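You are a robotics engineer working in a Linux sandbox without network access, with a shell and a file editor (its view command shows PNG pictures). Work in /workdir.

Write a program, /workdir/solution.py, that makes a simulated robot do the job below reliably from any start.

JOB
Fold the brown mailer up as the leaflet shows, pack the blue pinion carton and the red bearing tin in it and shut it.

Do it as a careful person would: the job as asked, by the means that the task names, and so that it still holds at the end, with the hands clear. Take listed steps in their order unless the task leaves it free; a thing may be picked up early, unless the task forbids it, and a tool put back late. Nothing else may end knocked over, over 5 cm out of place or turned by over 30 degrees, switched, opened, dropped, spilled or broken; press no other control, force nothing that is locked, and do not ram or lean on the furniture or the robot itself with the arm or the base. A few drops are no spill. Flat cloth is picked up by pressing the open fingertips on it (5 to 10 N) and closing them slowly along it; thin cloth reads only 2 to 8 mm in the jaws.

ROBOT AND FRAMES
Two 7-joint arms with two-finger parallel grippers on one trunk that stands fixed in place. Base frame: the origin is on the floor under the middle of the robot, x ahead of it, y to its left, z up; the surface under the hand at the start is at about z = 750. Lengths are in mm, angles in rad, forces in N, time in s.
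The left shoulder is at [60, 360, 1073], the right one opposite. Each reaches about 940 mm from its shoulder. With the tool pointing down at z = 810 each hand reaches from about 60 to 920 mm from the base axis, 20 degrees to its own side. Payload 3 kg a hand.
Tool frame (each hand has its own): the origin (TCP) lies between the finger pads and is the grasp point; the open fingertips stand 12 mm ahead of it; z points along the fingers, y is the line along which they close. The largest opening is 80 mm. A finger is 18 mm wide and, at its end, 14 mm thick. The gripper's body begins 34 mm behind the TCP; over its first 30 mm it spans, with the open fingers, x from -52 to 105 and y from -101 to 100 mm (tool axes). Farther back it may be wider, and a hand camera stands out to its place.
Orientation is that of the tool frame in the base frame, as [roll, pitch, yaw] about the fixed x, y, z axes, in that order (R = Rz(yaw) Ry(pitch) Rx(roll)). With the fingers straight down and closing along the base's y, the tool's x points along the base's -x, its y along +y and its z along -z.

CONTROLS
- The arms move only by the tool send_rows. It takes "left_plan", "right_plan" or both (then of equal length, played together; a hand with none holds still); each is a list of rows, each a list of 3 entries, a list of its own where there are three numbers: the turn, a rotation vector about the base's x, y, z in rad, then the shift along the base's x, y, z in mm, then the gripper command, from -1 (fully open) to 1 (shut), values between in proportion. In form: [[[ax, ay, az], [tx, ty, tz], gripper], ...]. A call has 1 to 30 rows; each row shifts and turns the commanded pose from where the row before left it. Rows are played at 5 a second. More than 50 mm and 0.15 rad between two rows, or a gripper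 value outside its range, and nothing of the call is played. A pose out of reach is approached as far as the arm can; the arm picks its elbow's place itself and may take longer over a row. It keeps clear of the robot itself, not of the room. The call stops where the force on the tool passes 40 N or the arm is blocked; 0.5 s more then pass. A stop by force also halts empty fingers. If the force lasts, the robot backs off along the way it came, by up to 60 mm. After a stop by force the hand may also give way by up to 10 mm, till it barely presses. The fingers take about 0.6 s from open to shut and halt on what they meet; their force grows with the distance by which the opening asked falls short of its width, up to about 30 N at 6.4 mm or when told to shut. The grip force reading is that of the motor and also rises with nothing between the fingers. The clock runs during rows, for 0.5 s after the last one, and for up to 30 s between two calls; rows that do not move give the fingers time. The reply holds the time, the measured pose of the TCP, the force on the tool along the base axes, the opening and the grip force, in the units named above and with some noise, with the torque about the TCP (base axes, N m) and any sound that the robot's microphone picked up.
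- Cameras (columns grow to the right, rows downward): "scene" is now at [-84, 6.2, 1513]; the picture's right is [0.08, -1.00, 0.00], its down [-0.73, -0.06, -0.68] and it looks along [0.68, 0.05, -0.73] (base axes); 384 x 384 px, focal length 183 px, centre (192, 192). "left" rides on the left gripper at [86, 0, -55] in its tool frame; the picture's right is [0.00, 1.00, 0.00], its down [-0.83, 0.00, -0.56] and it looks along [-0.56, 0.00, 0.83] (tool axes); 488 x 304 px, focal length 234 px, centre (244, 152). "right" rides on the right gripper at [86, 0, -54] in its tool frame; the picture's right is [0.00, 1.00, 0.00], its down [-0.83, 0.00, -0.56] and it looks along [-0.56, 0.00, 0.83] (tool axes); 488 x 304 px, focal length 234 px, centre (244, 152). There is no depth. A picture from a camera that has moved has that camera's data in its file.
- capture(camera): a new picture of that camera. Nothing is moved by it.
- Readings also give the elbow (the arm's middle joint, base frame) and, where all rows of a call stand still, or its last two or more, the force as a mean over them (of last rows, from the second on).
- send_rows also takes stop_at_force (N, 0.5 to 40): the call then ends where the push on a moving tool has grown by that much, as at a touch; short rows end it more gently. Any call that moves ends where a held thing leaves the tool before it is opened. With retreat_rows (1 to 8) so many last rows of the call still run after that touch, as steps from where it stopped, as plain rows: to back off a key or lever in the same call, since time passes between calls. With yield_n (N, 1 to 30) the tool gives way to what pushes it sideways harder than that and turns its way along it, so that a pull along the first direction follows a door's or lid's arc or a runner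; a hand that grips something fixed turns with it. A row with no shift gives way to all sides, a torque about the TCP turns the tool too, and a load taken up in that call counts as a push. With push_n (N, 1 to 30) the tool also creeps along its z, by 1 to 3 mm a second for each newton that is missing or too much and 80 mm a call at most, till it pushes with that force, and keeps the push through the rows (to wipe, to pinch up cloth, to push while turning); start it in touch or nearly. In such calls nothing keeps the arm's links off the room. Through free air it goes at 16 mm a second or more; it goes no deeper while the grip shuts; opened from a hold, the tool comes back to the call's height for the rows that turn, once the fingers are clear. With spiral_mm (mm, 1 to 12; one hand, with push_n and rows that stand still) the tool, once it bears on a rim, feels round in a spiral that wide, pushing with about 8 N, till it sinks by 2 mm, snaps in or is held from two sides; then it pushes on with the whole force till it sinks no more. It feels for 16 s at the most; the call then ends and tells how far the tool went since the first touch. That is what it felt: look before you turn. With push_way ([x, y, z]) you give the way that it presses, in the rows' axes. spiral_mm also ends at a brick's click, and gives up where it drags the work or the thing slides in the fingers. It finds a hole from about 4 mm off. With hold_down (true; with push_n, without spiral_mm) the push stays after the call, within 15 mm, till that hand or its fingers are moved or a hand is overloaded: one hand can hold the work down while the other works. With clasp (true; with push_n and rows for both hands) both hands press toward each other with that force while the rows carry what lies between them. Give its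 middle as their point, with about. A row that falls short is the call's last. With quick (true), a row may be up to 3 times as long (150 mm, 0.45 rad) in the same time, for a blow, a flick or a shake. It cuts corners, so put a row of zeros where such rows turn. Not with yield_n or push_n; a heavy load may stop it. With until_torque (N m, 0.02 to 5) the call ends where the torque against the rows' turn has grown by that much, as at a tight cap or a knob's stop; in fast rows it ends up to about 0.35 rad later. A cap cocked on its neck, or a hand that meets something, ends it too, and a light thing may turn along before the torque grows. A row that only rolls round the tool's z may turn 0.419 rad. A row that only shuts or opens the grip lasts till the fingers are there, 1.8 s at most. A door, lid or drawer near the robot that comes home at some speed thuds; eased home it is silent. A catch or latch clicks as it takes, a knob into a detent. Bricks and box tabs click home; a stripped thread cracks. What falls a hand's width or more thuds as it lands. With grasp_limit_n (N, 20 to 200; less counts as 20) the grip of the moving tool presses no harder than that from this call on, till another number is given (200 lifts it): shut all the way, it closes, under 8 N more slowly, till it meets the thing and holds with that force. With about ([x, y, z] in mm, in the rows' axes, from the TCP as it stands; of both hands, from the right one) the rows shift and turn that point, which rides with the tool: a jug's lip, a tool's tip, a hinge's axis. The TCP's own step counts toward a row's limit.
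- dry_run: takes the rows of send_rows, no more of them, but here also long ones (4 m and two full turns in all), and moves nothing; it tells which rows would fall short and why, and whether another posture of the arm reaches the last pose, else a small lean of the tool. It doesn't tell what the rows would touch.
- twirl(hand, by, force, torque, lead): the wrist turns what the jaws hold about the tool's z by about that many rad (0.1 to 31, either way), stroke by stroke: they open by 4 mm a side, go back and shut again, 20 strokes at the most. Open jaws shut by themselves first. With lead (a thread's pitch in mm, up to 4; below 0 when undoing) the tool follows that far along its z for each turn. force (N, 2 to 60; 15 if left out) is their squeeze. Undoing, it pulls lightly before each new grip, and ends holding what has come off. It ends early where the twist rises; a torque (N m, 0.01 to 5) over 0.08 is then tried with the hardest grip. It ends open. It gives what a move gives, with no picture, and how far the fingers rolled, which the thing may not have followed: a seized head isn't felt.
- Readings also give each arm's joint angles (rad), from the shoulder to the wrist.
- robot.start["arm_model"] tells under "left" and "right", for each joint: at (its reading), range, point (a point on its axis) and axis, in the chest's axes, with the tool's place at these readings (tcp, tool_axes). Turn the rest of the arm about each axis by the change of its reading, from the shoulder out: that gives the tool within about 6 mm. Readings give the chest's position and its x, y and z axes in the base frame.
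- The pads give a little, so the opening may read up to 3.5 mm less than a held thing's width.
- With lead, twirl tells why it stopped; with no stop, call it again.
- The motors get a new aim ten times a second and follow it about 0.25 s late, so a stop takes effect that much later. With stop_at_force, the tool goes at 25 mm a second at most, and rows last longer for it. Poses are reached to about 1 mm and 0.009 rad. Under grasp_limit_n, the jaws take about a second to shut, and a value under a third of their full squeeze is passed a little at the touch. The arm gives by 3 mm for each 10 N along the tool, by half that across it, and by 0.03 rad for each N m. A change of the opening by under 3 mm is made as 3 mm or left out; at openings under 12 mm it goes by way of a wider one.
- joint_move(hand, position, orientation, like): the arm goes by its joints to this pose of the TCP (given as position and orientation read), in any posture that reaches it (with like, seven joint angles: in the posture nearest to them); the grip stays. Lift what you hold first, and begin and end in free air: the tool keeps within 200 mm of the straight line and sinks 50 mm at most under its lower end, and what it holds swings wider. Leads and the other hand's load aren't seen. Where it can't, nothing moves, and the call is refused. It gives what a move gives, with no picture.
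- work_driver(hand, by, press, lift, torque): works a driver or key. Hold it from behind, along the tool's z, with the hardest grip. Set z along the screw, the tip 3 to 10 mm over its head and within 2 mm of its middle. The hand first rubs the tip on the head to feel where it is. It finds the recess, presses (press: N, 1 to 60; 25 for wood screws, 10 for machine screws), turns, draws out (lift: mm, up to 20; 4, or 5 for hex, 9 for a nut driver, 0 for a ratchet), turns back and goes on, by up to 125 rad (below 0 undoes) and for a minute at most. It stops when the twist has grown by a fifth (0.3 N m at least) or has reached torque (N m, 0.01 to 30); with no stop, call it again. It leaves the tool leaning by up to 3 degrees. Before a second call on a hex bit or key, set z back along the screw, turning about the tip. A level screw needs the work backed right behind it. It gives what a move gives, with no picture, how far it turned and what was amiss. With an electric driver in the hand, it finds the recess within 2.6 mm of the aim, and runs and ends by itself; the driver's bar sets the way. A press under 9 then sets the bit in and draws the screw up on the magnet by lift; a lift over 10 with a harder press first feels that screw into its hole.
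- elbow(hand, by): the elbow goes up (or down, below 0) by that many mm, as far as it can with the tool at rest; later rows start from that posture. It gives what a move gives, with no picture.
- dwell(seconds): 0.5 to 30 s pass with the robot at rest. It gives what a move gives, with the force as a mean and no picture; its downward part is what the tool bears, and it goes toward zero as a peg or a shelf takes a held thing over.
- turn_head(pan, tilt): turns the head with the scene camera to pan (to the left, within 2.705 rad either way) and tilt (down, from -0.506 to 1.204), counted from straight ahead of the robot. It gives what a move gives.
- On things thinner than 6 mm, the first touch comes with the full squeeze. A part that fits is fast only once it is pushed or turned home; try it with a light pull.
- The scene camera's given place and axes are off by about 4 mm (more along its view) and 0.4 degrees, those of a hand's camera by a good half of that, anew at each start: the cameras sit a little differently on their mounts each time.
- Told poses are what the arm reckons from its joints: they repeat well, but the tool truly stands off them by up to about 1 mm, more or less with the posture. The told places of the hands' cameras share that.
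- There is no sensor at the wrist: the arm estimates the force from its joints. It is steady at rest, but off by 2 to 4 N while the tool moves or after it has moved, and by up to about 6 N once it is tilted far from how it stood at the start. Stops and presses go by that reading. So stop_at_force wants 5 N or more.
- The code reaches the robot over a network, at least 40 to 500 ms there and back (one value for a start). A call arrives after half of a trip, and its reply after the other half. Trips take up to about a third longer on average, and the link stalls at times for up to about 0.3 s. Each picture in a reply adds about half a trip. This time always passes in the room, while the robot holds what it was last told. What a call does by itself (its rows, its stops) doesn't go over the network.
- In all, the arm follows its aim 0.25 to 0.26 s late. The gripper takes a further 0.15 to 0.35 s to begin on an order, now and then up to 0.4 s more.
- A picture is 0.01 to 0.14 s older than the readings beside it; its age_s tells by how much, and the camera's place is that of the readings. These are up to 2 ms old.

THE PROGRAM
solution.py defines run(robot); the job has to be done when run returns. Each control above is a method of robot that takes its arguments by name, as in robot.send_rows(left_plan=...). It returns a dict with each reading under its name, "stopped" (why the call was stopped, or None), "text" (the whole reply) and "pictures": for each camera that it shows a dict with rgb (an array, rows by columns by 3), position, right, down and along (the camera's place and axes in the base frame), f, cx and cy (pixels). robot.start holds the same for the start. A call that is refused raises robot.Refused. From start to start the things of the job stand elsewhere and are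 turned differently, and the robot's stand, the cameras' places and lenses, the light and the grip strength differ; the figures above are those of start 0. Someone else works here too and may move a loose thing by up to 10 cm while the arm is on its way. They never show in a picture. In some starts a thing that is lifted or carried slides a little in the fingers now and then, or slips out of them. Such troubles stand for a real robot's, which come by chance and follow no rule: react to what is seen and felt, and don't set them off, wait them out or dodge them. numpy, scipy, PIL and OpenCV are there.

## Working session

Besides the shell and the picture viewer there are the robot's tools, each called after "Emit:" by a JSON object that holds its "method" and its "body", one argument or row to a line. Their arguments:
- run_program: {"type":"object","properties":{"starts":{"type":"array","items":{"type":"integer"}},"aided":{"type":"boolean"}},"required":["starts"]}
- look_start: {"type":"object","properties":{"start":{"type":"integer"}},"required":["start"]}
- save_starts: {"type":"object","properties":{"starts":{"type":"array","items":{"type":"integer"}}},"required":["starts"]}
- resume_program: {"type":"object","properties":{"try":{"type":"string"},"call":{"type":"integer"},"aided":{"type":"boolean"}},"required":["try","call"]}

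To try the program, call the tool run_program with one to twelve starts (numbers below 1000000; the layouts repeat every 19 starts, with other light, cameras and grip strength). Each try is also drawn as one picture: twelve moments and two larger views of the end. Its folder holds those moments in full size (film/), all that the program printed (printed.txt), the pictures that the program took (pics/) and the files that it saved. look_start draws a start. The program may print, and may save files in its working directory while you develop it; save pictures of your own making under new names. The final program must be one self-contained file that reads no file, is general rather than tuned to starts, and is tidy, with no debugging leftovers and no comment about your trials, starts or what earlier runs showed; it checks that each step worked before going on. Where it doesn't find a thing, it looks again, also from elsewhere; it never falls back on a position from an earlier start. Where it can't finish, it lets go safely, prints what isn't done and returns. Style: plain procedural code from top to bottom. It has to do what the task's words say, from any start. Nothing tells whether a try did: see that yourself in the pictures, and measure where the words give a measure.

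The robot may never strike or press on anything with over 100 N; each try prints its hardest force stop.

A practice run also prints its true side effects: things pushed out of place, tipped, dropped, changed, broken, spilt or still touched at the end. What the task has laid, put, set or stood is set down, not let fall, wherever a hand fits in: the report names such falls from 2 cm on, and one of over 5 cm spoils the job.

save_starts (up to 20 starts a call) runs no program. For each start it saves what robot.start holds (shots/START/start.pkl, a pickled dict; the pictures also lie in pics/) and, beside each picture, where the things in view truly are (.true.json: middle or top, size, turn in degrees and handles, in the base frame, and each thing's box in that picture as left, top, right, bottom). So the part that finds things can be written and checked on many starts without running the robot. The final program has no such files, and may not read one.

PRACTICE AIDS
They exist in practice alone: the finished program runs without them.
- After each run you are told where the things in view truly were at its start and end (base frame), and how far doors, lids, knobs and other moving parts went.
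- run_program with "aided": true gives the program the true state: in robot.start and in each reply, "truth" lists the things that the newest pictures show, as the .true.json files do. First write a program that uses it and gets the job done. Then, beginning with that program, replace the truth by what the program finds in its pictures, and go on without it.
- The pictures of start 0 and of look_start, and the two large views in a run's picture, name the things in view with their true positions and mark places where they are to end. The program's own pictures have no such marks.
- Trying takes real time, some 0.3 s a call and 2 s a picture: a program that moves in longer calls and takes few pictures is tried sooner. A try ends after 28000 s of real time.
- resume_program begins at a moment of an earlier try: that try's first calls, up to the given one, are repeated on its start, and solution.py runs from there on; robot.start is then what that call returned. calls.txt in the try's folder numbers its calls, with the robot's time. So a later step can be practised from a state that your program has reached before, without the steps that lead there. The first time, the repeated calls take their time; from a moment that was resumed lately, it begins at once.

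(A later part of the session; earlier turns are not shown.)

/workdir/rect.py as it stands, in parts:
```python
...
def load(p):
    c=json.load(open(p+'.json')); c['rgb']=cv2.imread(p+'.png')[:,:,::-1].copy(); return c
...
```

```bash
cd /workdir && ls && ls dev runs && cat dev/lib.py && cat dev/geo.py
```

```text
__pycache__
dev
m.png
m2.png
m3.png
pics
rect.py
runs
shots
solution.py
start0
t1.py
t2.py
dev:
e1.py
e2.py
e3.py
e4.py
e5.py
e6.py
e7.py
e8.py
e9.py
geo.py
lib.py
mk.sh
mont.py
poses.json

runs:
002_start0
003_start5
004_start5
005_start5
006_start5
007_start5
008_start5
009_start12
009_start5
010_start5
011_start12
011_start5
012_start12
012_start13
012_start16
012_start5
import numpy as np, json, pickle
from scipy.spatial.transform import Rotation as Rot
np.set_printoptions(precision=1,suppress=True,linewidth=200)
S={}
A=lambda *x: np.array(x,float)
def unit(v):
    v=np.array(v,float); return v/np.linalg.norm(v)
def log(*a):
    with open('log.txt','a') as f: print(*a,file=f)
def init(robot):
    S['robot']=robot; S['r']=robot.start; S['parts']={}; S['n']=0
    S['g']={h:(1-robot.start[h+'_finger_gap']/40 if robot.start[h+'_gripper_force']<3 else 1) for h in('left','right')}
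    S['g']={h:float(np.clip(g,-1,1)) for h,g in S['g'].items()}
    S['cmd']={h:meas(h) for h in('left','right')}
    note(robot.start)
def setframe(o,yaw):
    c,s=np.cos(yaw),np.sin(yaw); S['o']=np.array(o,float); S['M']=np.array([[c,-s,0],[s,c,0],[0,0,1]])
def note(r):
    S['r']={**S['r'],**r}
    S['now']={t['name']:t for t in r.get('truth',[])}
    S['parts'].update(S['now'])
def meas(h):
    r=S['r']; return np.array(r[h+'_position']), Rot.from_euler('xyz',r[h+'_orientation']).as_matrix()
def loc(p): return S['M'].T@(np.array(p)-S['o'])
def wor(p): return S['M']@np.array(p,float)+S['o']
def ori(z,x):
    z=unit(z); x=np.array(x,float); x=unit(x-z*(x@z)); return np.stack([x,np.cross(z,x),z],1)
SHORT={'front wall':'F','back wall':'B','left front ear':'lfe','right front ear':'rfe','left back ear':'lbe','right back ear':'rbe','left outer wall':'lO','left wall top':'lT','left inner wall':'lI','right outer wall':'rO','right wall top':'rT','right inner wall':'rI','lid':'Lid','tuck flap':'tuck','left lid wing':'lw','right lid wing':'rw'}
def state():
    s=''
    for k,v in SHORT.items():
        t=S['now'].get('brown mailer '+k)
        if t and abs(t['now'])>0.5: s+=' %s=%.0f'%(v,t['now'])
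    t=S['now'].get('brown mailer')
    if t: s+=' | %.0f %.0f %.0f y%.0f t%s'%(*loc(t['centre']),t['yaw']+90-np.degrees(np.arctan2(S['M'][1,0],S['M'][0,0])),t['tilt'])
    return s
def report(tag,hs):
    r=S['r']; s='%d %s t=%.0f'%(S['n'],tag,r['clock'])
    for h in hs:
        p,R=meas(h); s+=' %s p%s e%s F%s g%.1f'%(h[0],loc(p),S['M'].T@(p-S['cmd'][h][0]),S['M'].T@np.array(r[h+'_force']),r[h+'_finger_gap'])
    if r['stopped']: s+=' STOP '+str(r['stopped']).replace('(the readings are from after the stop)','').replace('the commanded pose is now the measured one','reset').replace('the force on the tool passed its','')
    ex=[l for l in r['text'].split('\n') if not l.startswith(('left_','right_','clock','chest','head','left joints','right joints','truth','stops so far','stopped in'))]
    log(s+state(),*ex)
def call(name,**kw):
    S['n']+=1; r=getattr(S['robot'],name)(**kw); note(r); return r
def rows_for(h,wps):
    p0,R0=S['cmd'][h]; g0=S['g'][h]; rows=[]
    for p,R,g in wps:
        rows.append([[float(x) for x in Rot.from_matrix(R@R0.T).as_rotvec()],[float(x) for x in p-p0],float(g)]); p0,R0=p,R
    return rows
def go(tag='',step=40,turn=.14,still=0,**kw):
    """left/right: list of (local TCP, local R, grip or None); same count when both"""
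    plans={h:kw.pop(h) for h in('left','right') if h in kw}
    cur={h:(*S['cmd'][h],S['g'][h]) for h in plans}; out={h:[] for h in plans}
    for i in range(max(len(v) for v in plans.values())):
        tg={}
        for h,v in plans.items():
            w=v[min(i,len(v)-1)]
            tg[h]=(wor(w[0]),S['M']@w[1],w[2] if len(w)>2 and w[2] is not None else cur[h][2])
        rv={h:Rot.from_matrix(tg[h][1]@cur[h][1].T).as_rotvec() for h in plans}
        n=max(int(max(np.linalg.norm(tg[h][0]-cur[h][0])/step,np.linalg.norm(rv[h])/turn))+1 for h in plans)
        for h in plans:
            for k in range(1,n+1):
                out[h].append((cur[h][0]+(tg[h][0]-cur[h][0])*k/n,Rot.from_rotvec(rv[h]*k/n).as_matrix()@cur[h][1],tg[h][2]))
        cur=tg
    for h in plans: out[h]+=[out[h][-1]]*still
    N=len(out[h])
    if S.get('check',True):
        w=99
        for i in sorted(set(list(range(0,N,2))+[N-1])):
            q=[out[k][i] if k in out else (*S['cmd'][k],S['g'][k]) for k in('left','right')]
            w=min(w,clearance(*q))
        if w<12: log('   CLEARANCE',tag,w)
        if w<3: raise RuntimeError('hands would meet at '+tag)
    for i in range(0,N,30):
        r=call('send_rows',**{h+'_plan':rows_for(h,out[h][i:i+30]) for h in plans},**kw)
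        for h in plans:
            p,R,g=out[h][i:i+30][-1]; S['cmd'][h]=(p,R); S['g'][h]=g
        report(tag,list(plans))
        if r['stopped'] or 'push_n' in kw:
            for h in (('left','right') if r['stopped'] and 'limit' in r['stopped'] else plans): S['cmd'][h]=meas(h)
        if 'out of reach' in r['text']:
            for h in plans:
                if h+' hand out of reach' in r['text']: S['cmd'][h]=meas(h)
            break
        if r['stopped']: break
    return r
def here(h):
    p,R=S['cmd'][h]; return loc(p),S['M'].T@R
def snap(c):
    r=call('capture',camera=c); log('%d snap %s'%(S['n'],c)+state()); return r['pictures'][c]
CT=np.array([[0,1,0],[-.826,0,-.5636],[-.5636,0,.826]]).T
def campose(pos,at,down):
    al=unit(np.array(at,float)-pos); d=np.array(down,float); d=unit(d-al*(d@al))
    R=np.stack([np.cross(d,al),d,al],1)@CT.T
    u,_,vt=np.linalg.svd(R);R=u@vt
    return np.array(pos,float)-R@A(86,0,-55),R
MODEL={'':(0,0),'back wall':(51.5,0),'front wall':(-51.5,0),'left back ear':(82.8,80),'left front ear':(-82.8,80),'right back ear':(82.8,-80),'right front ear':(-82.8,-80),'left inner wall':(0,151.1),'right inner wall':(0,-151.1),'left lid wing':(160.6,72),'right lid wing':(160.6,-72),'left outer wall':(0,83.2),'right outer wall':(0,-83.2),'left wall top':(0,144.2),'right wall top':(0,-144.2),'lid':(112.5,0),'tuck flap':(212.1,0)}
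def truthframe():
    m=[];w=[]
    for k,v in MODEL.items():
        t=S['parts'].get(('brown mailer '+k).strip())
        if t: m.append(complex(*v)); w.append(complex(*t.get('pivot',t['centre'])[:2]))
    m=np.array(m);w=np.array(w); a=np.angle(np.sum((w-w.mean())*np.conj(m-m.mean()))); o=w.mean()-m.mean()*np.exp(1j*a)
    setframe([o.real,o.imag,750],a); log('frame',o.real,o.imag,a)
def tip(p,R): return np.array(p,float)-12*R[:,2],R
rad=np.radians
def tilted(lean,deg,x):
    """fingers point down, the hand leans by deg towards the horizontal direction lean; tool x as near to x as can be"""
    l=unit([lean[0],lean[1],0]); return ori(-np.sin(rad(deg))*l+A(0,0,-np.cos(rad(deg))),x)
def fverts(gap):
    return np.array([[sx*x,sy*(gap/2+y),z] for sx in(1,-1) for sy in(1,-1) for y in(0,14) for x,z in((8.8,12),)])
def low(R,gap=0): return -(fverts(gap)@R.T)[:,2].min()
def err(h): return S['M'].T@(meas(h)[0]-S['cmd'][h][0])
def land(h,u,v,z,R,g,press):
    gap=40*(1-g); l=low(R,gap)
    go('above',**{h:[(A(u,v,z+l+30),R,g),(A(u,v,z+l+3.5),R,g)]},still=2)
    e=err(h)
    go('land',**{h:[(A(u,v,z+l-press)-e,R,g)]},step=1,still=2)
    log('   contact z err',loc(meas(h)[0])[2]-l-z)
    return e,loc(meas(h)[0])[2]

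from scipy.spatial import cKDTree, ConvexHull
def _surf(v,d=6):
    v=np.array(v,float); out=[]
    for t in v[ConvexHull(v).simplices]:
        n=int(max(np.linalg.norm(t[i]-t[i-1]) for i in range(3))/d)+1
        out+=[t[0]+(t[1]-t[0])*i/n+(t[2]-t[0])*j/n for i in range(n+1) for j in range(n+1-i)]
    return np.unique(np.round(np.array(out)/4)*4,axis=0)
def _cyl(r,z0,z1): return [[r*np.cos(a),r*np.sin(a),z] for a in np.arange(12)*np.pi/6 for z in(z0,z1)]
BODYV=[[[sx*x,sy*y,z] for sx in(1,-1) for sy in(1,-1) for x,y,z in((20,60,-34),(16,100,-34),(20,103,-44),(32,60,-64),(22,103,-95),(32,50,-100))],
  [[93+a,b,-60+c] for a in(-18,18) for b in(-15,15) for c in(-18,18)],[[x,y,z+c] for x,z in((30,-88),(90,-62)) for y in(-6,6) for c in(-6,6)],
  _cyl(46,-105,-265),_cyl(40,-115,-150)+[[62,62,-115],[62,62,-150],[62,-62,-115],[62,-62,-150]]]
BODY=np.vstack([_surf(v) for v in BODYV])
FINGV=[[x*sx,y,z] for sx in(1,-1) for x,y,z in((8.8,0,12),(8.8,14,12),(10.5,0,-34),(10.5,26,-34),(10.5,26,-26))]
FING=_surf(FINGV,4)
def handpts(p,R,g):
    f=FING+A(0,20*(1-g),0); return np.vstack([BODY,f,f*A(1,-1,1)])@R.T+p
def clearance(a,b):
    return cKDTree(handpts(*a)).query(handpts(*b),distance_upper_bound=60)[0].min()
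def settle(spec,tag='settle'):
    """spec: hand -> (u,v,surface z,R,g,press mm). Lands the hands and presses."""
    hs=list(spec); T={h:A(s[0],s[1],s[2]+low(s[3],40*(1-s[4]))) for h,s in spec.items()}
    go('above',**{h:[(T[h]+A(0,0,25),spec[h][3],spec[h][4]),(T[h]+A(0,0,3),spec[h][3],spec[h][4])] for h in hs},still=2)
    e={h:err(h) for h in hs}
    for k in range(4):
        r=go(tag,**{h:[(T[h]-e[h]-A(0,0,min(1.5,spec[h][5])),spec[h][3],spec[h][4])] for h in hs},step=.7)
        if not r['stopped']: break
        for h in hs: e[h]=e[h]*0
    if max(s[5] for s in spec.values())>1.5:
        go('press',**{h:[(T[h]-e[h]-A(0,0,spec[h][5]),spec[h][3],spec[h][4])] for h in hs},step=2)
    return e
def variant():
    P=np.array([[379,-49],[529,60],[555,49],[437,77],[456,66],[434,-8],[526,-29],[375,25],[544,1],[551,0],[470,17],[567,-16],[439,-45],[474,-69],[470,34],[512,77],[558,-18],[412,-20],[423,59]])
    return int(np.argmin(np.linalg.norm(P-S['o'][:2],axis=1)))
def seek(h,p,R,g,tol=.35):
    """bring the measured TCP to p; returns the steady error"""
    for k in range(3):
        d=loc(meas(h)[0])-p
        if abs(d[2])<tol and np.linalg.norm(d)<1.2: break
        go('seek',**{h:[(here(h)[0]-d,R,g)]},step=3,still=1)
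    return err(h)
def corner(H,d,s,z,lean=0,g=.7,e=0,side=1):
    """finger pose with its inner tip corner at distance s along d from hinge point H and height z; side=1: camera outward"""
    d=unit([d[0],d[1],0]); R=tilted(d,lean,side*d)
    return A(H[0],H[1],z)+s*d-R@A(-8.8*side,0,12)-e,R,g
def onface(r,a): a=rad(a); return r*np.cos(a)+1.5*np.sin(a),1.5+r*np.sin(a)-1.5*np.cos(a)
def ang(n): 
    t=S['now'].get('brown mailer '+n); return t['now'] if t else None
def edge_lift(h,H,d,r0,z0,amax=50,bite=3,g=.7):
    p,R,_=corner(H,d,r0+3,z0+1.2,g=g)
    go('over',**{h:[(p+A(0,0,30),R,g),(p+A(0,0,2.5),R,g)]},still=1)
    e=seek(h,p,R,g)
    r=r0-bite
    go('bite',**{h:[corner(H,d,r,z0+1.2,g=g,e=e)]},step=2,still=1)
    go('lift',**{h:[corner(H,d,r*np.cos(rad(a)),z0+1.2+r*np.sin(rad(a)),g=g,e=e) for a in np.linspace(0,amax,13)[1:]]},step=6)
    return e
def catch(H,d,r0,e,g=.7,a0=50,aend=65):
    W=[corner(H,d,r0+4,r0*np.sin(rad(a0)),g=g,e=e),corner(H,d,r0+4,5,g=g,e=e)]
    for a in range(15,aend+1,10):
        s,z=onface(r0,a); W.append(corner(H,d,s,max(5,z-9),g=g,e=e))
    return W
```

```bash
cd /workdir && cat dev/e9.py && cat dev/mk.sh dev/mont.py rect.py && cat dev/poses.json && ls shots/0 shots/0/pics && cat shots/0/pics/000_scene.true.json | head -150
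```

```text
def run(robot):
    init(robot); truthframe(); var=variant(); g=.7
    Hd=tilted([0,-1],28,[0,-1,0]); L=tilted([0,1],0,[0,1,0])
    go('pre',right=[(A(0,-50,100),Hd,-.6)],left=[(A(0,230,150),L,g)])
    snap('left')
    def hold(t): call('dwell',seconds=t); log('  held',t)
    if var in (5,12,13):
        settle({'right':(0,-30,3,Hd,-.6,8)})
        H,d,r0=(-76,80),(0,1),47.5
        e=edge_lift('left',H,d,r0,.3)
        go('catch',left=catch(H,d,r0,e),step=12)
        Q=lambda a,r=35: corner(H,d,*onface(r,a),lean=10,e=e)
        out=corner(H,d,42,32,lean=10,e=e)
        def cyc(amax,t):
            go('fold%d'%amax,left=[Q(a) for a in np.linspace(90,amax,5)],step=15)
            if t: hold(t)
            go('back',left=[Q(a) for a in np.linspace(amax,90,3)]+[out],step=25)
        if var==5:
            for t in [0,3,7,20,30]: cyc(130,t)
            hold(20); report('free',['left'])
        if var==12:
            for t in [0,0,0,0]: cyc(130,t)
            for t in [0,0]: cyc(170,t)
            go('fold',left=[Q(a) for a in np.linspace(90,170,5)],step=15)
            go('squash',left=[corner(H,d,-30,3,lean=0,e=e),corner(H,d,-15,3,lean=0,e=e)],step=2)
            go('back',left=[Q(a) for a in np.linspace(170,90,3)]+[out],step=25)
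        if var==13:
            cyc(172,5)
            go('over',left=[corner(H,d,42,65,lean=10,e=e),corner(H,d,-55,65,lean=10,e=e),corner(H,d,-55,30,lean=10,e=e)],step=20)
            for s,z,t in [(-5,30,0),(20,18,0),(20,4,0),(20,4,8)]:
                go('rev',left=[corner(H,d,-5,30,lean=0,e=e),corner(H,d,s,z,lean=0,e=e)],step=10,still=1)
                if t: hold(t)
                go('back',left=[corner(H,d,-5,30,lean=0,e=e),corner(H,d,-50,30,lean=0,e=e)],step=15,still=1)
    else:
        Hd=tilted([0,-1],25,[0,-1,0]); L=tilted([0,1],0,[-1,0,0])
        go('pre',right=[(A(0,-140,100),Hd,-.8)],left=[(A(-140,100,150),L,g)])
        settle({'right':(0,-135,3,Hd,-.8,9)})
        H,d,r0=(-51.5,35),(-1,0),60.5
        e=edge_lift('left',H,d,r0,0.3,bite=6)
        go('catch',left=catch(H,d,r0,e),step=12)
        Q=lambda a,r=45: corner(H,d,*onface(r,a),lean=10,e=e)
        out=corner(H,d,50,42,lean=10,e=e)
        for amax in [90,130,172]:
            go('fold%d'%amax,left=[Q(a) for a in np.linspace(90,amax,5)],step=12,still=3)
            go('back',left=[Q(a) for a in np.linspace(amax,90,3)]+[out],step=20,still=3)
        for r in [45,25,12,45]:
            go('r%d'%r,left=[Q(90,r),Q(120,r),Q(150,r)] if r==45 else [Q(150,r)],step=8,still=4)
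        go('back',left=[Q(120),Q(90),out],step=20,still=3)
        snap('left')
#!/bin/bash
cd /workdir; cat dev/lib.py dev/geo.py "$@" > solution.py; python3 -m py_compile solution.py
import cv2,numpy as np,sys,glob
# usage: mont.py run cols scale names...
run=sys.argv[1]; d=sorted(glob.glob('/workdir/runs/*'))[-1] if run=='-' else glob.glob('/workdir/runs/%03d*'%int(run))[0]
cols=int(sys.argv[2]); k=float(sys.argv[3]); names=sys.argv[4:]
fs=[f for f in sorted(glob.glob(d+'/pics/*.png')) if '000_' not in f] if not names else [g for n in names for g in sorted(glob.glob(d+'/pics/'+n+'*.png'))]
ims=[]
for f in fs:
    i=cv2.imread(f)
    if 'scene' in f: i=cv2.resize(i[120:272,70:314],(488,304),interpolation=cv2.INTER_CUBIC)
    else: i=i[::-1,::-1]
    i=cv2.resize(i,None,fx=k,fy=k,interpolation=cv2.INTER_CUBIC); i=np.clip(i*min(2,120/i.mean()),0,255).astype(np.uint8)
    cv2.putText(i,f.split('/')[-1][:-4],(3,14),0,.5,(0,255,255)); ims.append(i)
while len(ims)%cols: ims.append(ims[0]*0)
cv2.imwrite('/workdir/m.png',np.vstack([np.hstack(ims[i:i+cols]) for i in range(0,len(ims),cols)]))
import cv2,json,numpy as np,sys
def load(p):
    c=json.load(open(p+'.json')); c['rgb']=cv2.imread(p+'.png')[:,:,::-1].copy(); return c
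def proj(c,P):
    d=P-np.array(c['position']); z=d@np.array(c['along'])
    return np.stack([c['cx']+c['f']*(d@np.array(c['right']))/z, c['cy']+c['f']*(d@np.array(c['down']))/z],-1)
def rect(c,o,yaw,ur,vr,s,z=753):
    U=np.array([np.cos(yaw),np.sin(yaw),0]);V=np.array([-np.sin(yaw),np.cos(yaw),0])
    u=np.arange(ur[1],ur[0],-1/s);v=np.arange(vr[1],vr[0],-1/s)
    P=np.array([o[0],o[1],z])+u[:,None,None]*U+v[None,:,None]*V
    q=proj(c,P).astype(np.float32)-0.5
    return cv2.remap(c['rgb'],q[...,0],q[...,1],cv2.INTER_CUBIC)
if __name__=='__main__':
    out=[]
    for n,ur,vr in [('018',(-120,130),(-20,230)),('020',(30,280),(-125,125))]:
        c=load('runs/002_start0/pics/'+n+'_left')
        s=4
        im=rect(c,(379,-49),np.radians(-20),ur,vr,s)[:,:,::-1].copy()
        for u in range(ur[0]//20*20,ur[1],20):
            y=int((ur[1]-u)*s); cv2.line(im,(0,y),(2000,y),(255,0,0),1); cv2.putText(im,str(u),(0,y),0,.5,(0,0,255))
        for v in range(vr[0]//20*20,vr[1],20):
            x=int((vr[1]-v)*s); cv2.line(im,(x,0),(x,2000),(255,0,0),1); cv2.putText(im,str(v),(x,12),0,.5,(0,0,255))
        out.append(im)
    cv2.imwrite('m.png',np.hstack(out))
[[378.93392182930324, -48.861579797777416, -0.3480072822892857], [529.4178672957685, 60.36918545532421, -0.11312662274597118], [555.0073371774986, 49.23852543846008, 0.0676659433872031], [436.67374214059225, 77.16020826295869, -0.0885609525554183], [456.32109898037953, 66.20818403590131, 0.15067325055165914], [433.8965634842892, -7.80185488133485, -0.06961385581547075], [526.1207352536663, -28.95380809800087, -0.30750427442191103], [374.53555407265856, 25.02261483859367, 0.2914186797178342], [544.2320124147674, 0.5243865853890919, 0.3438581423969411], [551.2318638406475, -0.24240135625770237, -0.5142740497623813], [469.96754975214697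, 16.819080013939633, -0.6384667314940198], [566.6828962810067, -16.210665501408215, 0.25176421844894153], [438.78081540431793, -44.69737061031757, 0.19305683133656024], [473.84417764960807, -68.90546933825142, 0.1271504127348679], [470.0820335159807, 33.56189053625563, -0.4232939280289146], [512.1618471205412, 76.87446863229206, -0.30657212560738656], [557.7299201360892, -18.357039024959633, -0.21441900098230038], [411.8767846411359, -19.630304266562312, -0.24503494143162982], [423.3922350396291, 58.56543358628106, 0.1852248590611479]]shots/0:
pics
start.pkl

shots/0/pics:
000_left.json
000_left.png
000_left.true.json
000_right.json
000_right.png
000_right.true.json
000_scene.json
000_scene.png
000_scene.true.json
{"time_s": 0.0, "things": [{"name": "brown mailer", "centre": [379.0, -49.0, 751.0], "size": [166.0, 103.0, 3.0], "yaw": -110.0, "tilt": 0, "foot_top_z": [750.0, 753.0], "box": [192, 217, 232, 248]}, {"name": "blue pinion carton", "centre": [514.0, 220.0, 759.0], "size": [75.0, 48.0, 18.0], "yaw": 17.0, "tilt": 0, "foot_top_z": [750.0, 768.0], "box": [156, 198, 167, 212]}, {"name": "brown mailer inside", "top": [383.0, -50.0, 753.0], "size": [122.0, 76.0], "yaw": -110.0}, {"name": "red bearing tin", "centre": [555.0, -276.0, 758.0], "size": [50.0, 50.0, 17.0], "yaw": -87.0, "tilt": 0, "foot_top_z": [750.0, 767.0], "box": [251, 200, 261, 209]}, {"name": "yellow club t-shirt", "centre": [511.0, 412.0, 802.0], "corners": [[625.0, 510.0, 798.0], [404.0, 509.0, 804.0], [397.0, 317.0, 799.0], [621.0, 304.0, 798.0]], "top_z": 824.0, "own_corners": [[631.0, 433.0, 805.0], [628.0, 368.0, 800.0], [541.0, 341.0, 801.0], [545.0, 484.0, 803.0]], "lies_open": 0.27, "neck": [636.0, 412.0, 799.0], "box": [96, 179, 149, 218]}, {"name": "desk lamp", "centre": [846.0, -425.0, 978.0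], "size": [170.0, 374.0, 456.0], "yaw": -78.0, "tilt": 0, "foot_top_z": [750.0, 1206.0], "box": [253, 117, 280, 169]}, {"name": "folded yellow club t-shirt", "centre": [531.0, 419.0, 781.0], "size": [215.0, 244.0, 21.0], "yaw": -89.0, "tilt": 0, "foot_top_z": [771.0, 791.0]}, {"name": "brown mailer right lid wing", "centre": [499.0, -193.0, 751.0], "handles": [[501.0, -217.0, 751.0]], "moves": "turns", "axis": [-0.94, 0.34, 0.0], "pivot": [505.0, -171.0, 751.0], "now": 0.0, "shut_open": [90.0, 0.0], "box": [234, 206, 247, 219]}, {"name": "brown mailer left inner wall", "centre": [441.0, 121.0, 751.0], "handles": [[448.0, 142.0, 751.0]], "moves": "turns", "axis": [0.94, -0.34, 0.0], "pivot": [430.0, 93.0, 751.0], "now": -0.0, "shut_open": [90.0, 0.0], "box": [169, 210, 188, 228]}, {"name": "parts scale", "centre": [665.0, -550.0, 759.0], "size": [170.0, 220.0, 18.0], "yaw": -90.0, "tilt": 0, "foot_top_z": [750.0, 768.0], "box": [283, 177, 326, 208]}, {"name": "folded yellow club t-shirt", "centre": [529.0, 411.0, 760.0], "size": [215.0, 244.0, 21.0], "yaw": -91.0, "tilt": 0, "foot_top_z": [748.0, 772.0], "box": [102, 189, 149, 220]}, {"name": "brown mailer tuck flap", "centre": [604.0, -130.0, 751.0], "handles": [[622.0, -137.0, 751.0]], "moves": "turns", "axis": [-0.34, -0.94, 0.0], "pivot": [578.0, -121.0, 751.0], "now": -0.0, "shut_open": [90.0, 0.0], "box": [215, 191, 240, 204]}, {"name": "brown mailer left lid wing", "centre": [564.0, -16.0, 751.0], "handles": [[581.0, 1.0, 751.0]], "moves": "turns", "axis": [0.94, -0.34, 0.0], "pivot": [555.0, -36.0, 751.0], "now": 0.0, "shut_open": [90.0, 0.0], "box": [201, 196, 213, 209]}, {"name": "brown mailer left back ear", "centre": [490.0, 20.0, 751.0], "handles": [[492.0, 37.0, 751.0]], "moves": "turns", "axis": [0.94, -0.34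, 0.0], "pivot": [484.0, -2.0, 751.0], "now": 0.0, "shut_open": [90.0, 0.0], "box": [193, 208, 205, 217]}, {"name": "mailer leaflet", "centre": [945.0, 105.0, 883.0], "size": [420.0, 193.0, 265.0], "yaw": -91.0, "tilt": 0, "foot_top_z": [750.0, 1015.0], "box": [157, 116, 226, 169]}, {"name": "parts scale tare button", "centre": [579.0, -605.0, 769.0], "handles": [[579.0, -605.0, 771.0]], "moves": "slides", "axis": [0.0, 0.0, -1.0], "now": -0.0, "shut_open": [0.0, 2.0]}]}
```

Emit:
{"method": "look_start", "body": {
  "start": 0
}}

```text
clock: 0.0
left_position: [626.4, 203.0, 1084.7]
left_orientation: [-3.141, 0.002, -3.141]
left_force: [0.0, 0.0, 0.0]
left_moment: [0.0, 0.0, 0.0]
left_finger_gap: 80.0
left_gripper_force: 0.1
left_joint angles: [0.192, 0.108, 0.082, 1.897, -0.009, 1.136, 0.278]
left_elbow: [173.2, 330.9, 1378.3]
right_position: [601.9, -343.3, 1090.1]
right_orientation: [-3.141, 0.0, 3.14]
right_force: [0.0, 0.0, 0.0]
right_moment: [0.0, 0.0, 0.0]
right_finger_gap: 80.0
right_gripper_force: 0.1
right_joint angles: [0.047, -0.03, -0.016, 2.054, 0.0, 1.117, 0.033]
right_elbow: [132.9, -358.1, 1391.1]
chest position: [-0.1, 0.1, 1072.9]
chest axes: [[1.0, -0.0002, 0.0], [0.0002, 1.0, 0.0], [0.0, 0.0, 1.0]]
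head pan, tilt: [0.079, 0.824]
pictures: runs/013_start0/pics/000_scene.png, runs/013_start0/pics/000_right.png, runs/013_start0/pics/000_left.png
```

View /workdir/runs/013_start0/pics/000_scene.png

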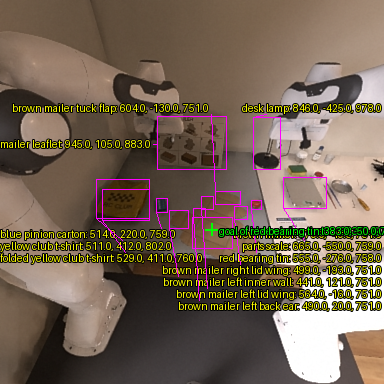

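```bash
cd /workdir && ls runs/002_start0/pics runs/013_start0/pics && cat runs/012_start16/log.txt | cut -c1-260 | head -60
```

```text
runs/002_start0/pics:
000_left.json
000_left.png
000_right.json
000_right.png
000_scene.json
000_scene.png
002_left.json
002_left.png
004_left.json
004_left.png
006_left.json
006_left.png
009_left.json
009_left.png
011_left.json
011_left.png
013_left.json
013_left.png
016_left.json
016_left.png
018_left.json
018_left.png
020_left.json
020_left.png

runs/013_start0/pics:
000_left.json
000_left.png
000_right.json
000_right.png
000_scene.json
000_scene.png
frame 557.9582294235199 -18.350104517471628 -0.21438030513247194
1 pre t=3 l p[ -0.6 230.4 150.6] e[-0.6  0.4  0.6] F[1.8 2.6 2.8] g12.5 r p[  0.1 -48.6 101.4] e[0.1 1.4 1.4] F[-1.2 -1.8  2.1] g64.0 | -0 0 1 y0 t0
2 snap left | -0 0 1 y0 t0
3 pre t=7 l p[-140.5  100.4  149.8] e[-0.5  0.4 -0.2] F[2.1 2.  1.4] g12.5 r p[  -0.8 -139.1  100.5] e[-0.8  0.9  0.5] F[-1.4 -0.   0.3] g72.0 | -0 0 1 y0 t0
4 above t=8 r p[  -0.1 -134.2   21.2] e[-0.1  0.8  0.6] F[-0.8 -0.4  1.7] g72.0 | -0 0 1 y0 t0
5 settle t=11 r p[  -0.3 -135.2   17.7] e[-0.4  0.5  2.2] F[-2.4  0.1  6.3] g72.0 | -0 0 2 y0 t0
6 press t=12 r p[  -0.3 -135.2   17.3] e[-0.4  0.5  9.3] F[-6.2 -0.7 24.6] g72.0 rT=1 | -0 0 1 y0 t0
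7 over t=14 l p[-125.    35.3   16.9] e[-1.2  0.3  0.9] F[0.1 1.9 0.3] g12.5 rT=1 | -0 0 2 y0 t0
8 seek t=16 l p[-123.4   35.8   13.4] e[-0.8  1.1  0.8] F[0.5 1.  1.8] g12.5 rT=1 | -0 0 2 y0 t0
9 bite t=18 l p[-117.3   35.7   12.8] e[-3.4  1.8  0.1] F[-6.5  4.8  3.4] g12.0 rT=1 | 3 -1 2 y-1 t0
10 lift t=21 l p[-98.4  35.6  52.8] e[-3.9  1.7 -1.6] F[-7.9  3.9 -1.3] g12.2 F=15 B=1 rfe=5 rbe=6 rO=8 rT=4 rw=3 | 19 -6 21 y-6 t11
11 catch t=24 l p[-87.1  34.3  58.7] e[-0.6  0.4  0.8] F[1.3 0.8 1. ] g12.5 rbe=1 rT=2 rw=1 | 17 -4 2 y-6 t0
12 fold90 t=26 l p[-64.1  34.7  56.9] e[-1.2  0.8  0.9] F[ 0.3  1.7 -0.4] g12.5 rbe=1 rT=2 rw=1 | 17 -4 2 y-6 t0
13 back t=29 l p[-112.5   35.    52. ] e[-1.1  1.1  0.5] F[3.5 0.2 1. ] g12.5 rbe=1 rT=2 rw=1 | 17 -4 2 y-6 t0
14 fold130 t=32 l p[-34.1  34.6  47.3] e[-0.4  0.7  0.9] F[ 0.9  2.5 -0.5] g12.5 rbe=1 rT=2 | 17 -4 2 y-6 t0
15 back t=35 l p[-112.3   34.    51.8] e[-0.8  0.1  0.3] F[3.1 1.8 1.1] g12.5 rbe=1 rT=2 rw=1 | 17 -4 2 y-6 t0
16 fold172 t=39 l p[-17.5  33.9  19.4] e[-0.4 -0.   0.7] F[0.5 2.5 1.3] g12.5 rbe=1 rT=2 | 16 -3 2 y-6 t0
17 back t=42 l p[-112.    33.8   52. ] e[-0.6 -0.1  0.5] F[ 1.7  0.1 -1.3] g12.5 rbe=1 rT=2 rw=1 | 16 -3 2 y-6 t0
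18 r45 t=46 l p[-23.5  33.5  34.4] e[-0.3 -0.4 -0.4] F[-0.5  2.1  0.2] g12.5 rbe=1 rT=2 | 16 -3 2 y-6 t0
19 r25 t=48 l p[-40.6  33.5  24.5] e[-0.1 -0.4 -0.3] F[1.4 2.4 1.4] g12.5 rbe=1 rT=2 | 16 -3 2 y-6 t0
20 r12 t=50 l p[-51.5  33.6  18.8] e[ 0.3 -0.4  0.5] F[3.  2.  0.4] g12.5 rbe=1 rT=2 rw=1 | 16 -3 2 y-6 t0
21 r45 t=54 l p[-23.9  34.   34.6] e[-0.7  0.1 -0.2] F[ 1.   0.  -0.2] g12.5 rbe=1 rT=2 | 16 -3 2 y-6 t0
22 back t=56 l p[-111.8   33.8   51.1] e[-0.4 -0.1 -0.4] F[0.6 0.6 0.4] g12.5 rbe=1 rT=2 rw=1 | 16 -3 2 y-6 t0
23 snap left rbe=1 rT=2 rw=1 | 16 -3 2 y-6 t0
```

```bash
cd /workdir && python3 dev/mont.py 2 3 1.2 && python3 -c "
import cv2
print(cv2.imread('m.png').shape)"
```

```text
(1095, 1758, 3)
```

View /workdir/m.png

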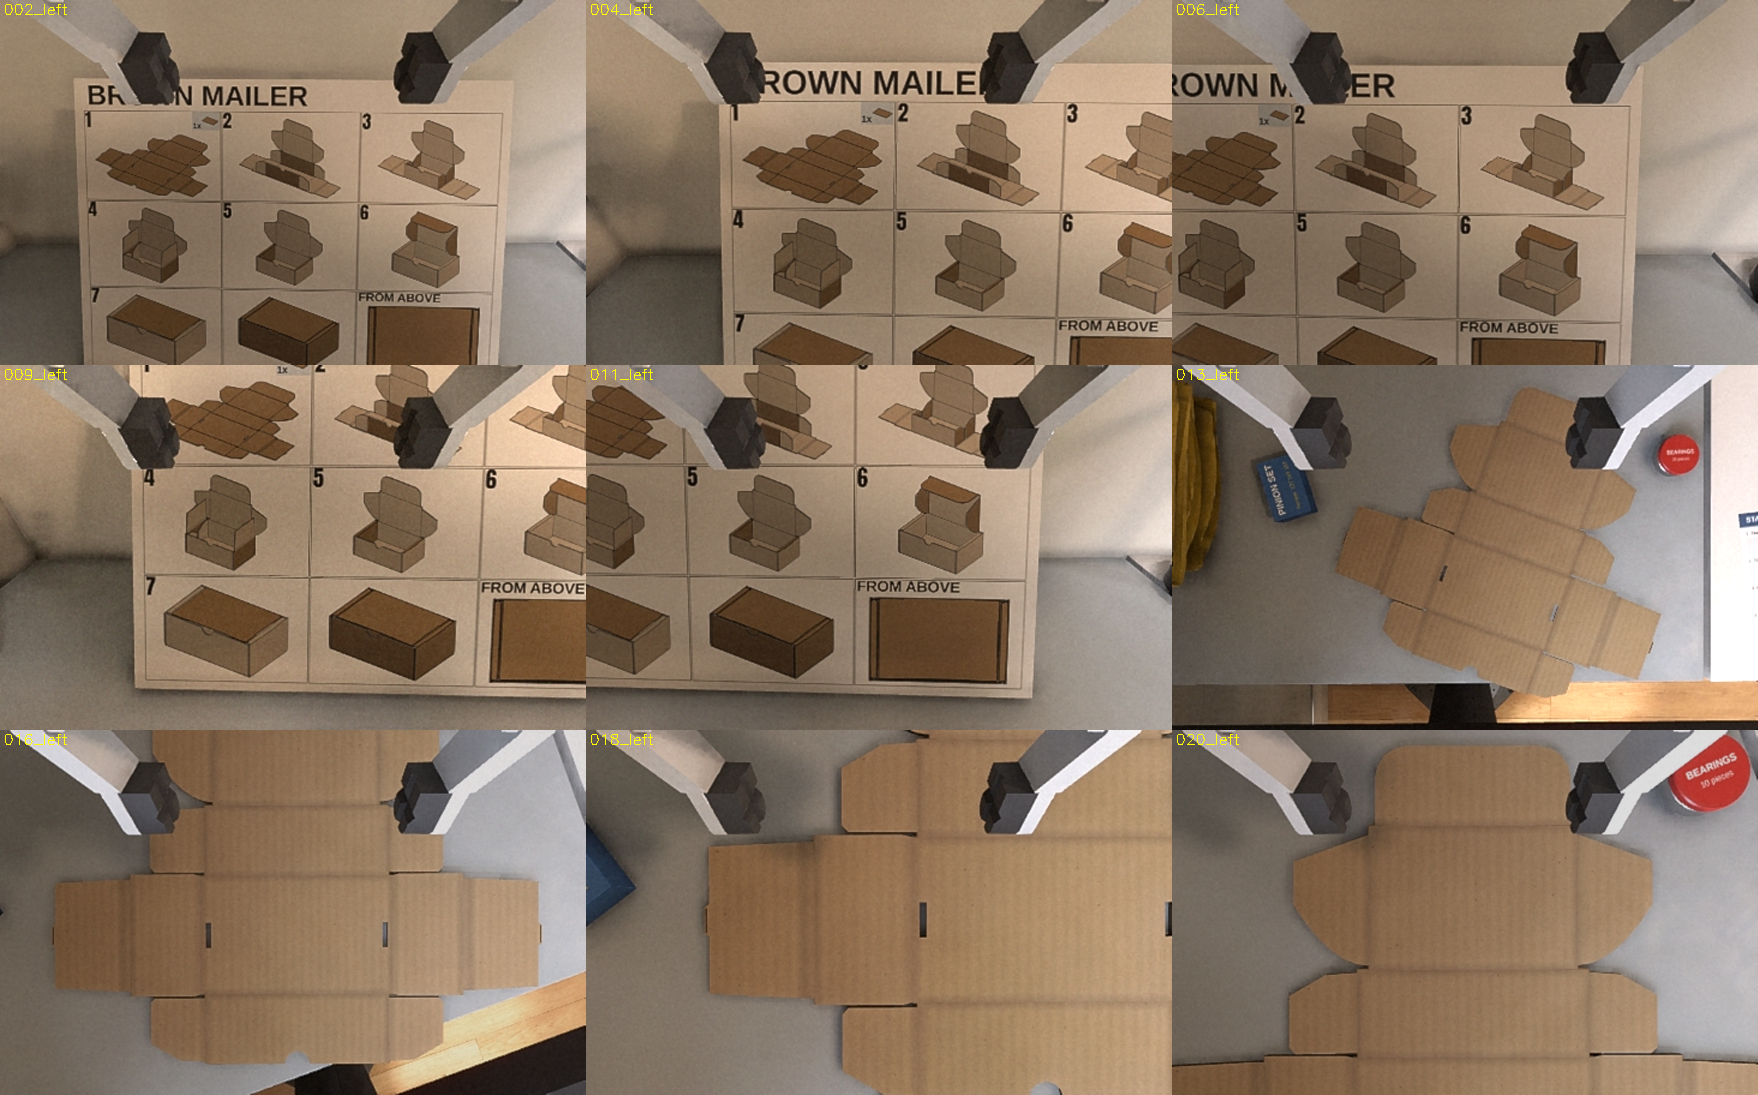

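```bash
cd /workdir && cat > dev/lay.py <<'E'
import json,glob,numpy as np,cv2
P=json.load(open('dev/poses.json'))
half=[(-112,0),(-112,80),(-110,104),(-96,128),(-55,128),(-53,128),(-53,144),(-49.5,151),(-46,211),(-9,211),(-9,214),(9,214),(9,211),(46,211),(49.5,151),(53,144),(53,128),(96,128),(110,104),(112,75),(130,105),(157,124),(188,124),(207,72),(212,68.5),(255,68.5),(267,55),(267,0)]
out=np.array(half+[(u,-v) for u,v in half[::-1]],float)
tiles=[]
for s in range(19):
    T={}
    for f in glob.glob('shots/%d/pics/*.true.json'%s):
        for t in json.load(open(f))['things']: T[t['name']]=t
    x,y,a=P[s]; M=np.array([[np.cos(a),-np.sin(a)],[np.sin(a),np.cos(a)]])
    L=lambda p: M.T@(np.array(p[:2])-[x,y])
    c=T['blue pinion carton'];t=T['red bearing tin']
    print(s,'%4.0f %4.0f %4.0f'%(x,y,np.degrees(a)),'carton',c['centre'][:2],c['yaw'],L(c['centre']).round(),'tin',t['centre'][:2],L(t['centre']).round(),[ (k,v['centre'][:2]) for k,v in T.items() if k in('mailer leaflet','desk lamp','yellow club t-shirt')])
    im=np.full((400,550,3),255,np.uint8)
    px=lambda p:(np.stack([275-np.array(p)[...,1]/2,520-np.array(p)[...,0]/2],-1)).astype(np.int32)
    cv2.fillPoly(im,[px(out@M.T+[x,y])],(80,130,180))
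    for k,v in T.items():
        if 'mailer' in k and 'leaflet' not in k or 'size' not in v: continue
        b=np.radians(v['yaw']);R=np.array([[np.cos(b),-np.sin(b)],[np.sin(b),np.cos(b)]])
        q=np.array([[1,1],[1,-1],[-1,-1],[-1,1]])*np.array(v['size'][:2])/2@R.T+v['centre'][:2]
        cv2.polylines(im,[px(q)],True,(255,0,0) if 'blue' in k else (0,0,255) if 'red b' in k else (0,0,0),1)
    cv2.line(im,(275,0),(275,400),(200,200,200)); cv2.line(im,(0,320),(550,320),(200,200,200)); cv2.putText(im,str(s),(5,390),0,.8,(0,0,0),2)
    tiles.append(cv2.resize(im,None,fx=.7,fy=.7,interpolation=cv2.INTER_AREA))
tiles.append(tiles[0]*0)
cv2.imwrite('m.png',np.vstack([np.hstack(tiles[i:i+5]) for i in range(0,20,5)]))
E
python3 dev/lay.py
```

```text
0  379  -49  -20 carton [514.0, 220.0] 17.0 [ 35. 299.] tin [555.0, -276.0] [ 243. -153.] [('yellow club t-shirt', [511.0, 412.0]), ('desk lamp', [846.0, -425.0]), ('mailer leaflet', [945.0, 105.0])]
1  529   60   -6 carton [690.0, 264.0] 13.0 [137. 220.] tin [605.0, -180.0] [ 102. -230.] [('yellow club t-shirt', [611.0, 462.0])]
2  555   49    4 carton [656.0, 228.0] -6.0 [113. 172.] tin [680.0, -260.0] [ 104. -317.] [('yellow club t-shirt', [611.0, 412.0])]
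3  437   77   -5 carton [540.0, 242.0] 0.0 [ 88. 173.] tin [576.0, -269.0] [ 169. -332.] [('yellow club t-shirt', [511.0, 412.0]), ('desk lamp', [846.0, -425.0])]
4  456   66    9 carton [540.0, 242.0] 0.0 [109. 161.] tin [564.0, -249.0] [  59. -328.] [('yellow club t-shirt', [511.0, 412.0])]
5  434   -8   -4 carton [538.0, 269.0] 21.0 [ 85. 283.] tin [535.0, -203.0] [ 114. -188.] [('yellow club t-shirt', [511.0, 462.0])]
6  526  -29  -18 carton [649.0, 218.0] -16.0 [ 42. 273.] tin [718.0, -246.0] [ 249. -149.] [('yellow club t-shirt', [661.0, 412.0])]
7  375   25   17 carton [540.0, 234.0] -2.0 [219. 153.] tin [524.0, -238.0] [  68. -295.] [('yellow club t-shirt', [511.0, 412.0])]
8  544    1   20 carton [703.0, 262.0] 29.0 [238. 193.] tin [700.0, -222.0] [  72. -262.] []
9  551   -0  -29 carton [690.0, 213.0] -29.0 [ 16. 254.] tin [662.0, -241.0] [ 215. -155.] [('yellow club t-shirt', [611.0, 412.0])]
10  470   17  -37 carton [629.0, 260.0] -10.0 [-17. 290.] tin [590.0, -218.0] [ 236. -117.] [('yellow club t-shirt', [561.0, 462.0])]
11  567  -16   14 carton [675.0, 227.0] -23.0 [165. 209.] tin [709.0, -241.0] [  82. -253.] []
12  439  -45   11 carton [525.0, 243.0] -1.0 [140. 266.] tin [568.0, -238.0] [  90. -215.] [('yellow club t-shirt', [511.0, 412.0]), ('mailer leaflet', [870.0, 95.0])]
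13  474  -69    7 carton [568.0, 216.0] -15.0 [130. 271.] tin [614.0, -249.0] [ 116. -196.] [('yellow club t-shirt', [561.0, 412.0])]
14  470   34  -24 carton [681.0, 210.0] 5.0 [120. 248.] tin [623.0, -252.0] [ 257. -198.] [('yellow club t-shirt', [611.0, 412.0])]
15  512   77  -18 carton [643.0, 332.0] 18.0 [ 48. 283.] tin [667.0, -140.0] [ 213. -160.] [('yellow club t-shirt', [611.0, 512.0])]
16  558  -18  -12 carton [628.0, 243.0] 1.0 [ 13. 270.] tin [671.0, -253.0] [ 161. -205.] [('yellow club t-shirt', [611.0, 412.0])]
17  412  -20  -14 carton [569.0, 203.0] 21.0 [ 98. 254.] tin [556.0, -254.0] [ 197. -192.] [('yellow club t-shirt', [511.0, 412.0]), ('desk lamp', [846.0, -425.0])]
18  423   59   11 carton [590.0, 242.0] 0.0 [198. 150.] tin [617.0, -259.0] [ 132. -348.] [('yellow club t-shirt', [561.0, 412.0])]
```

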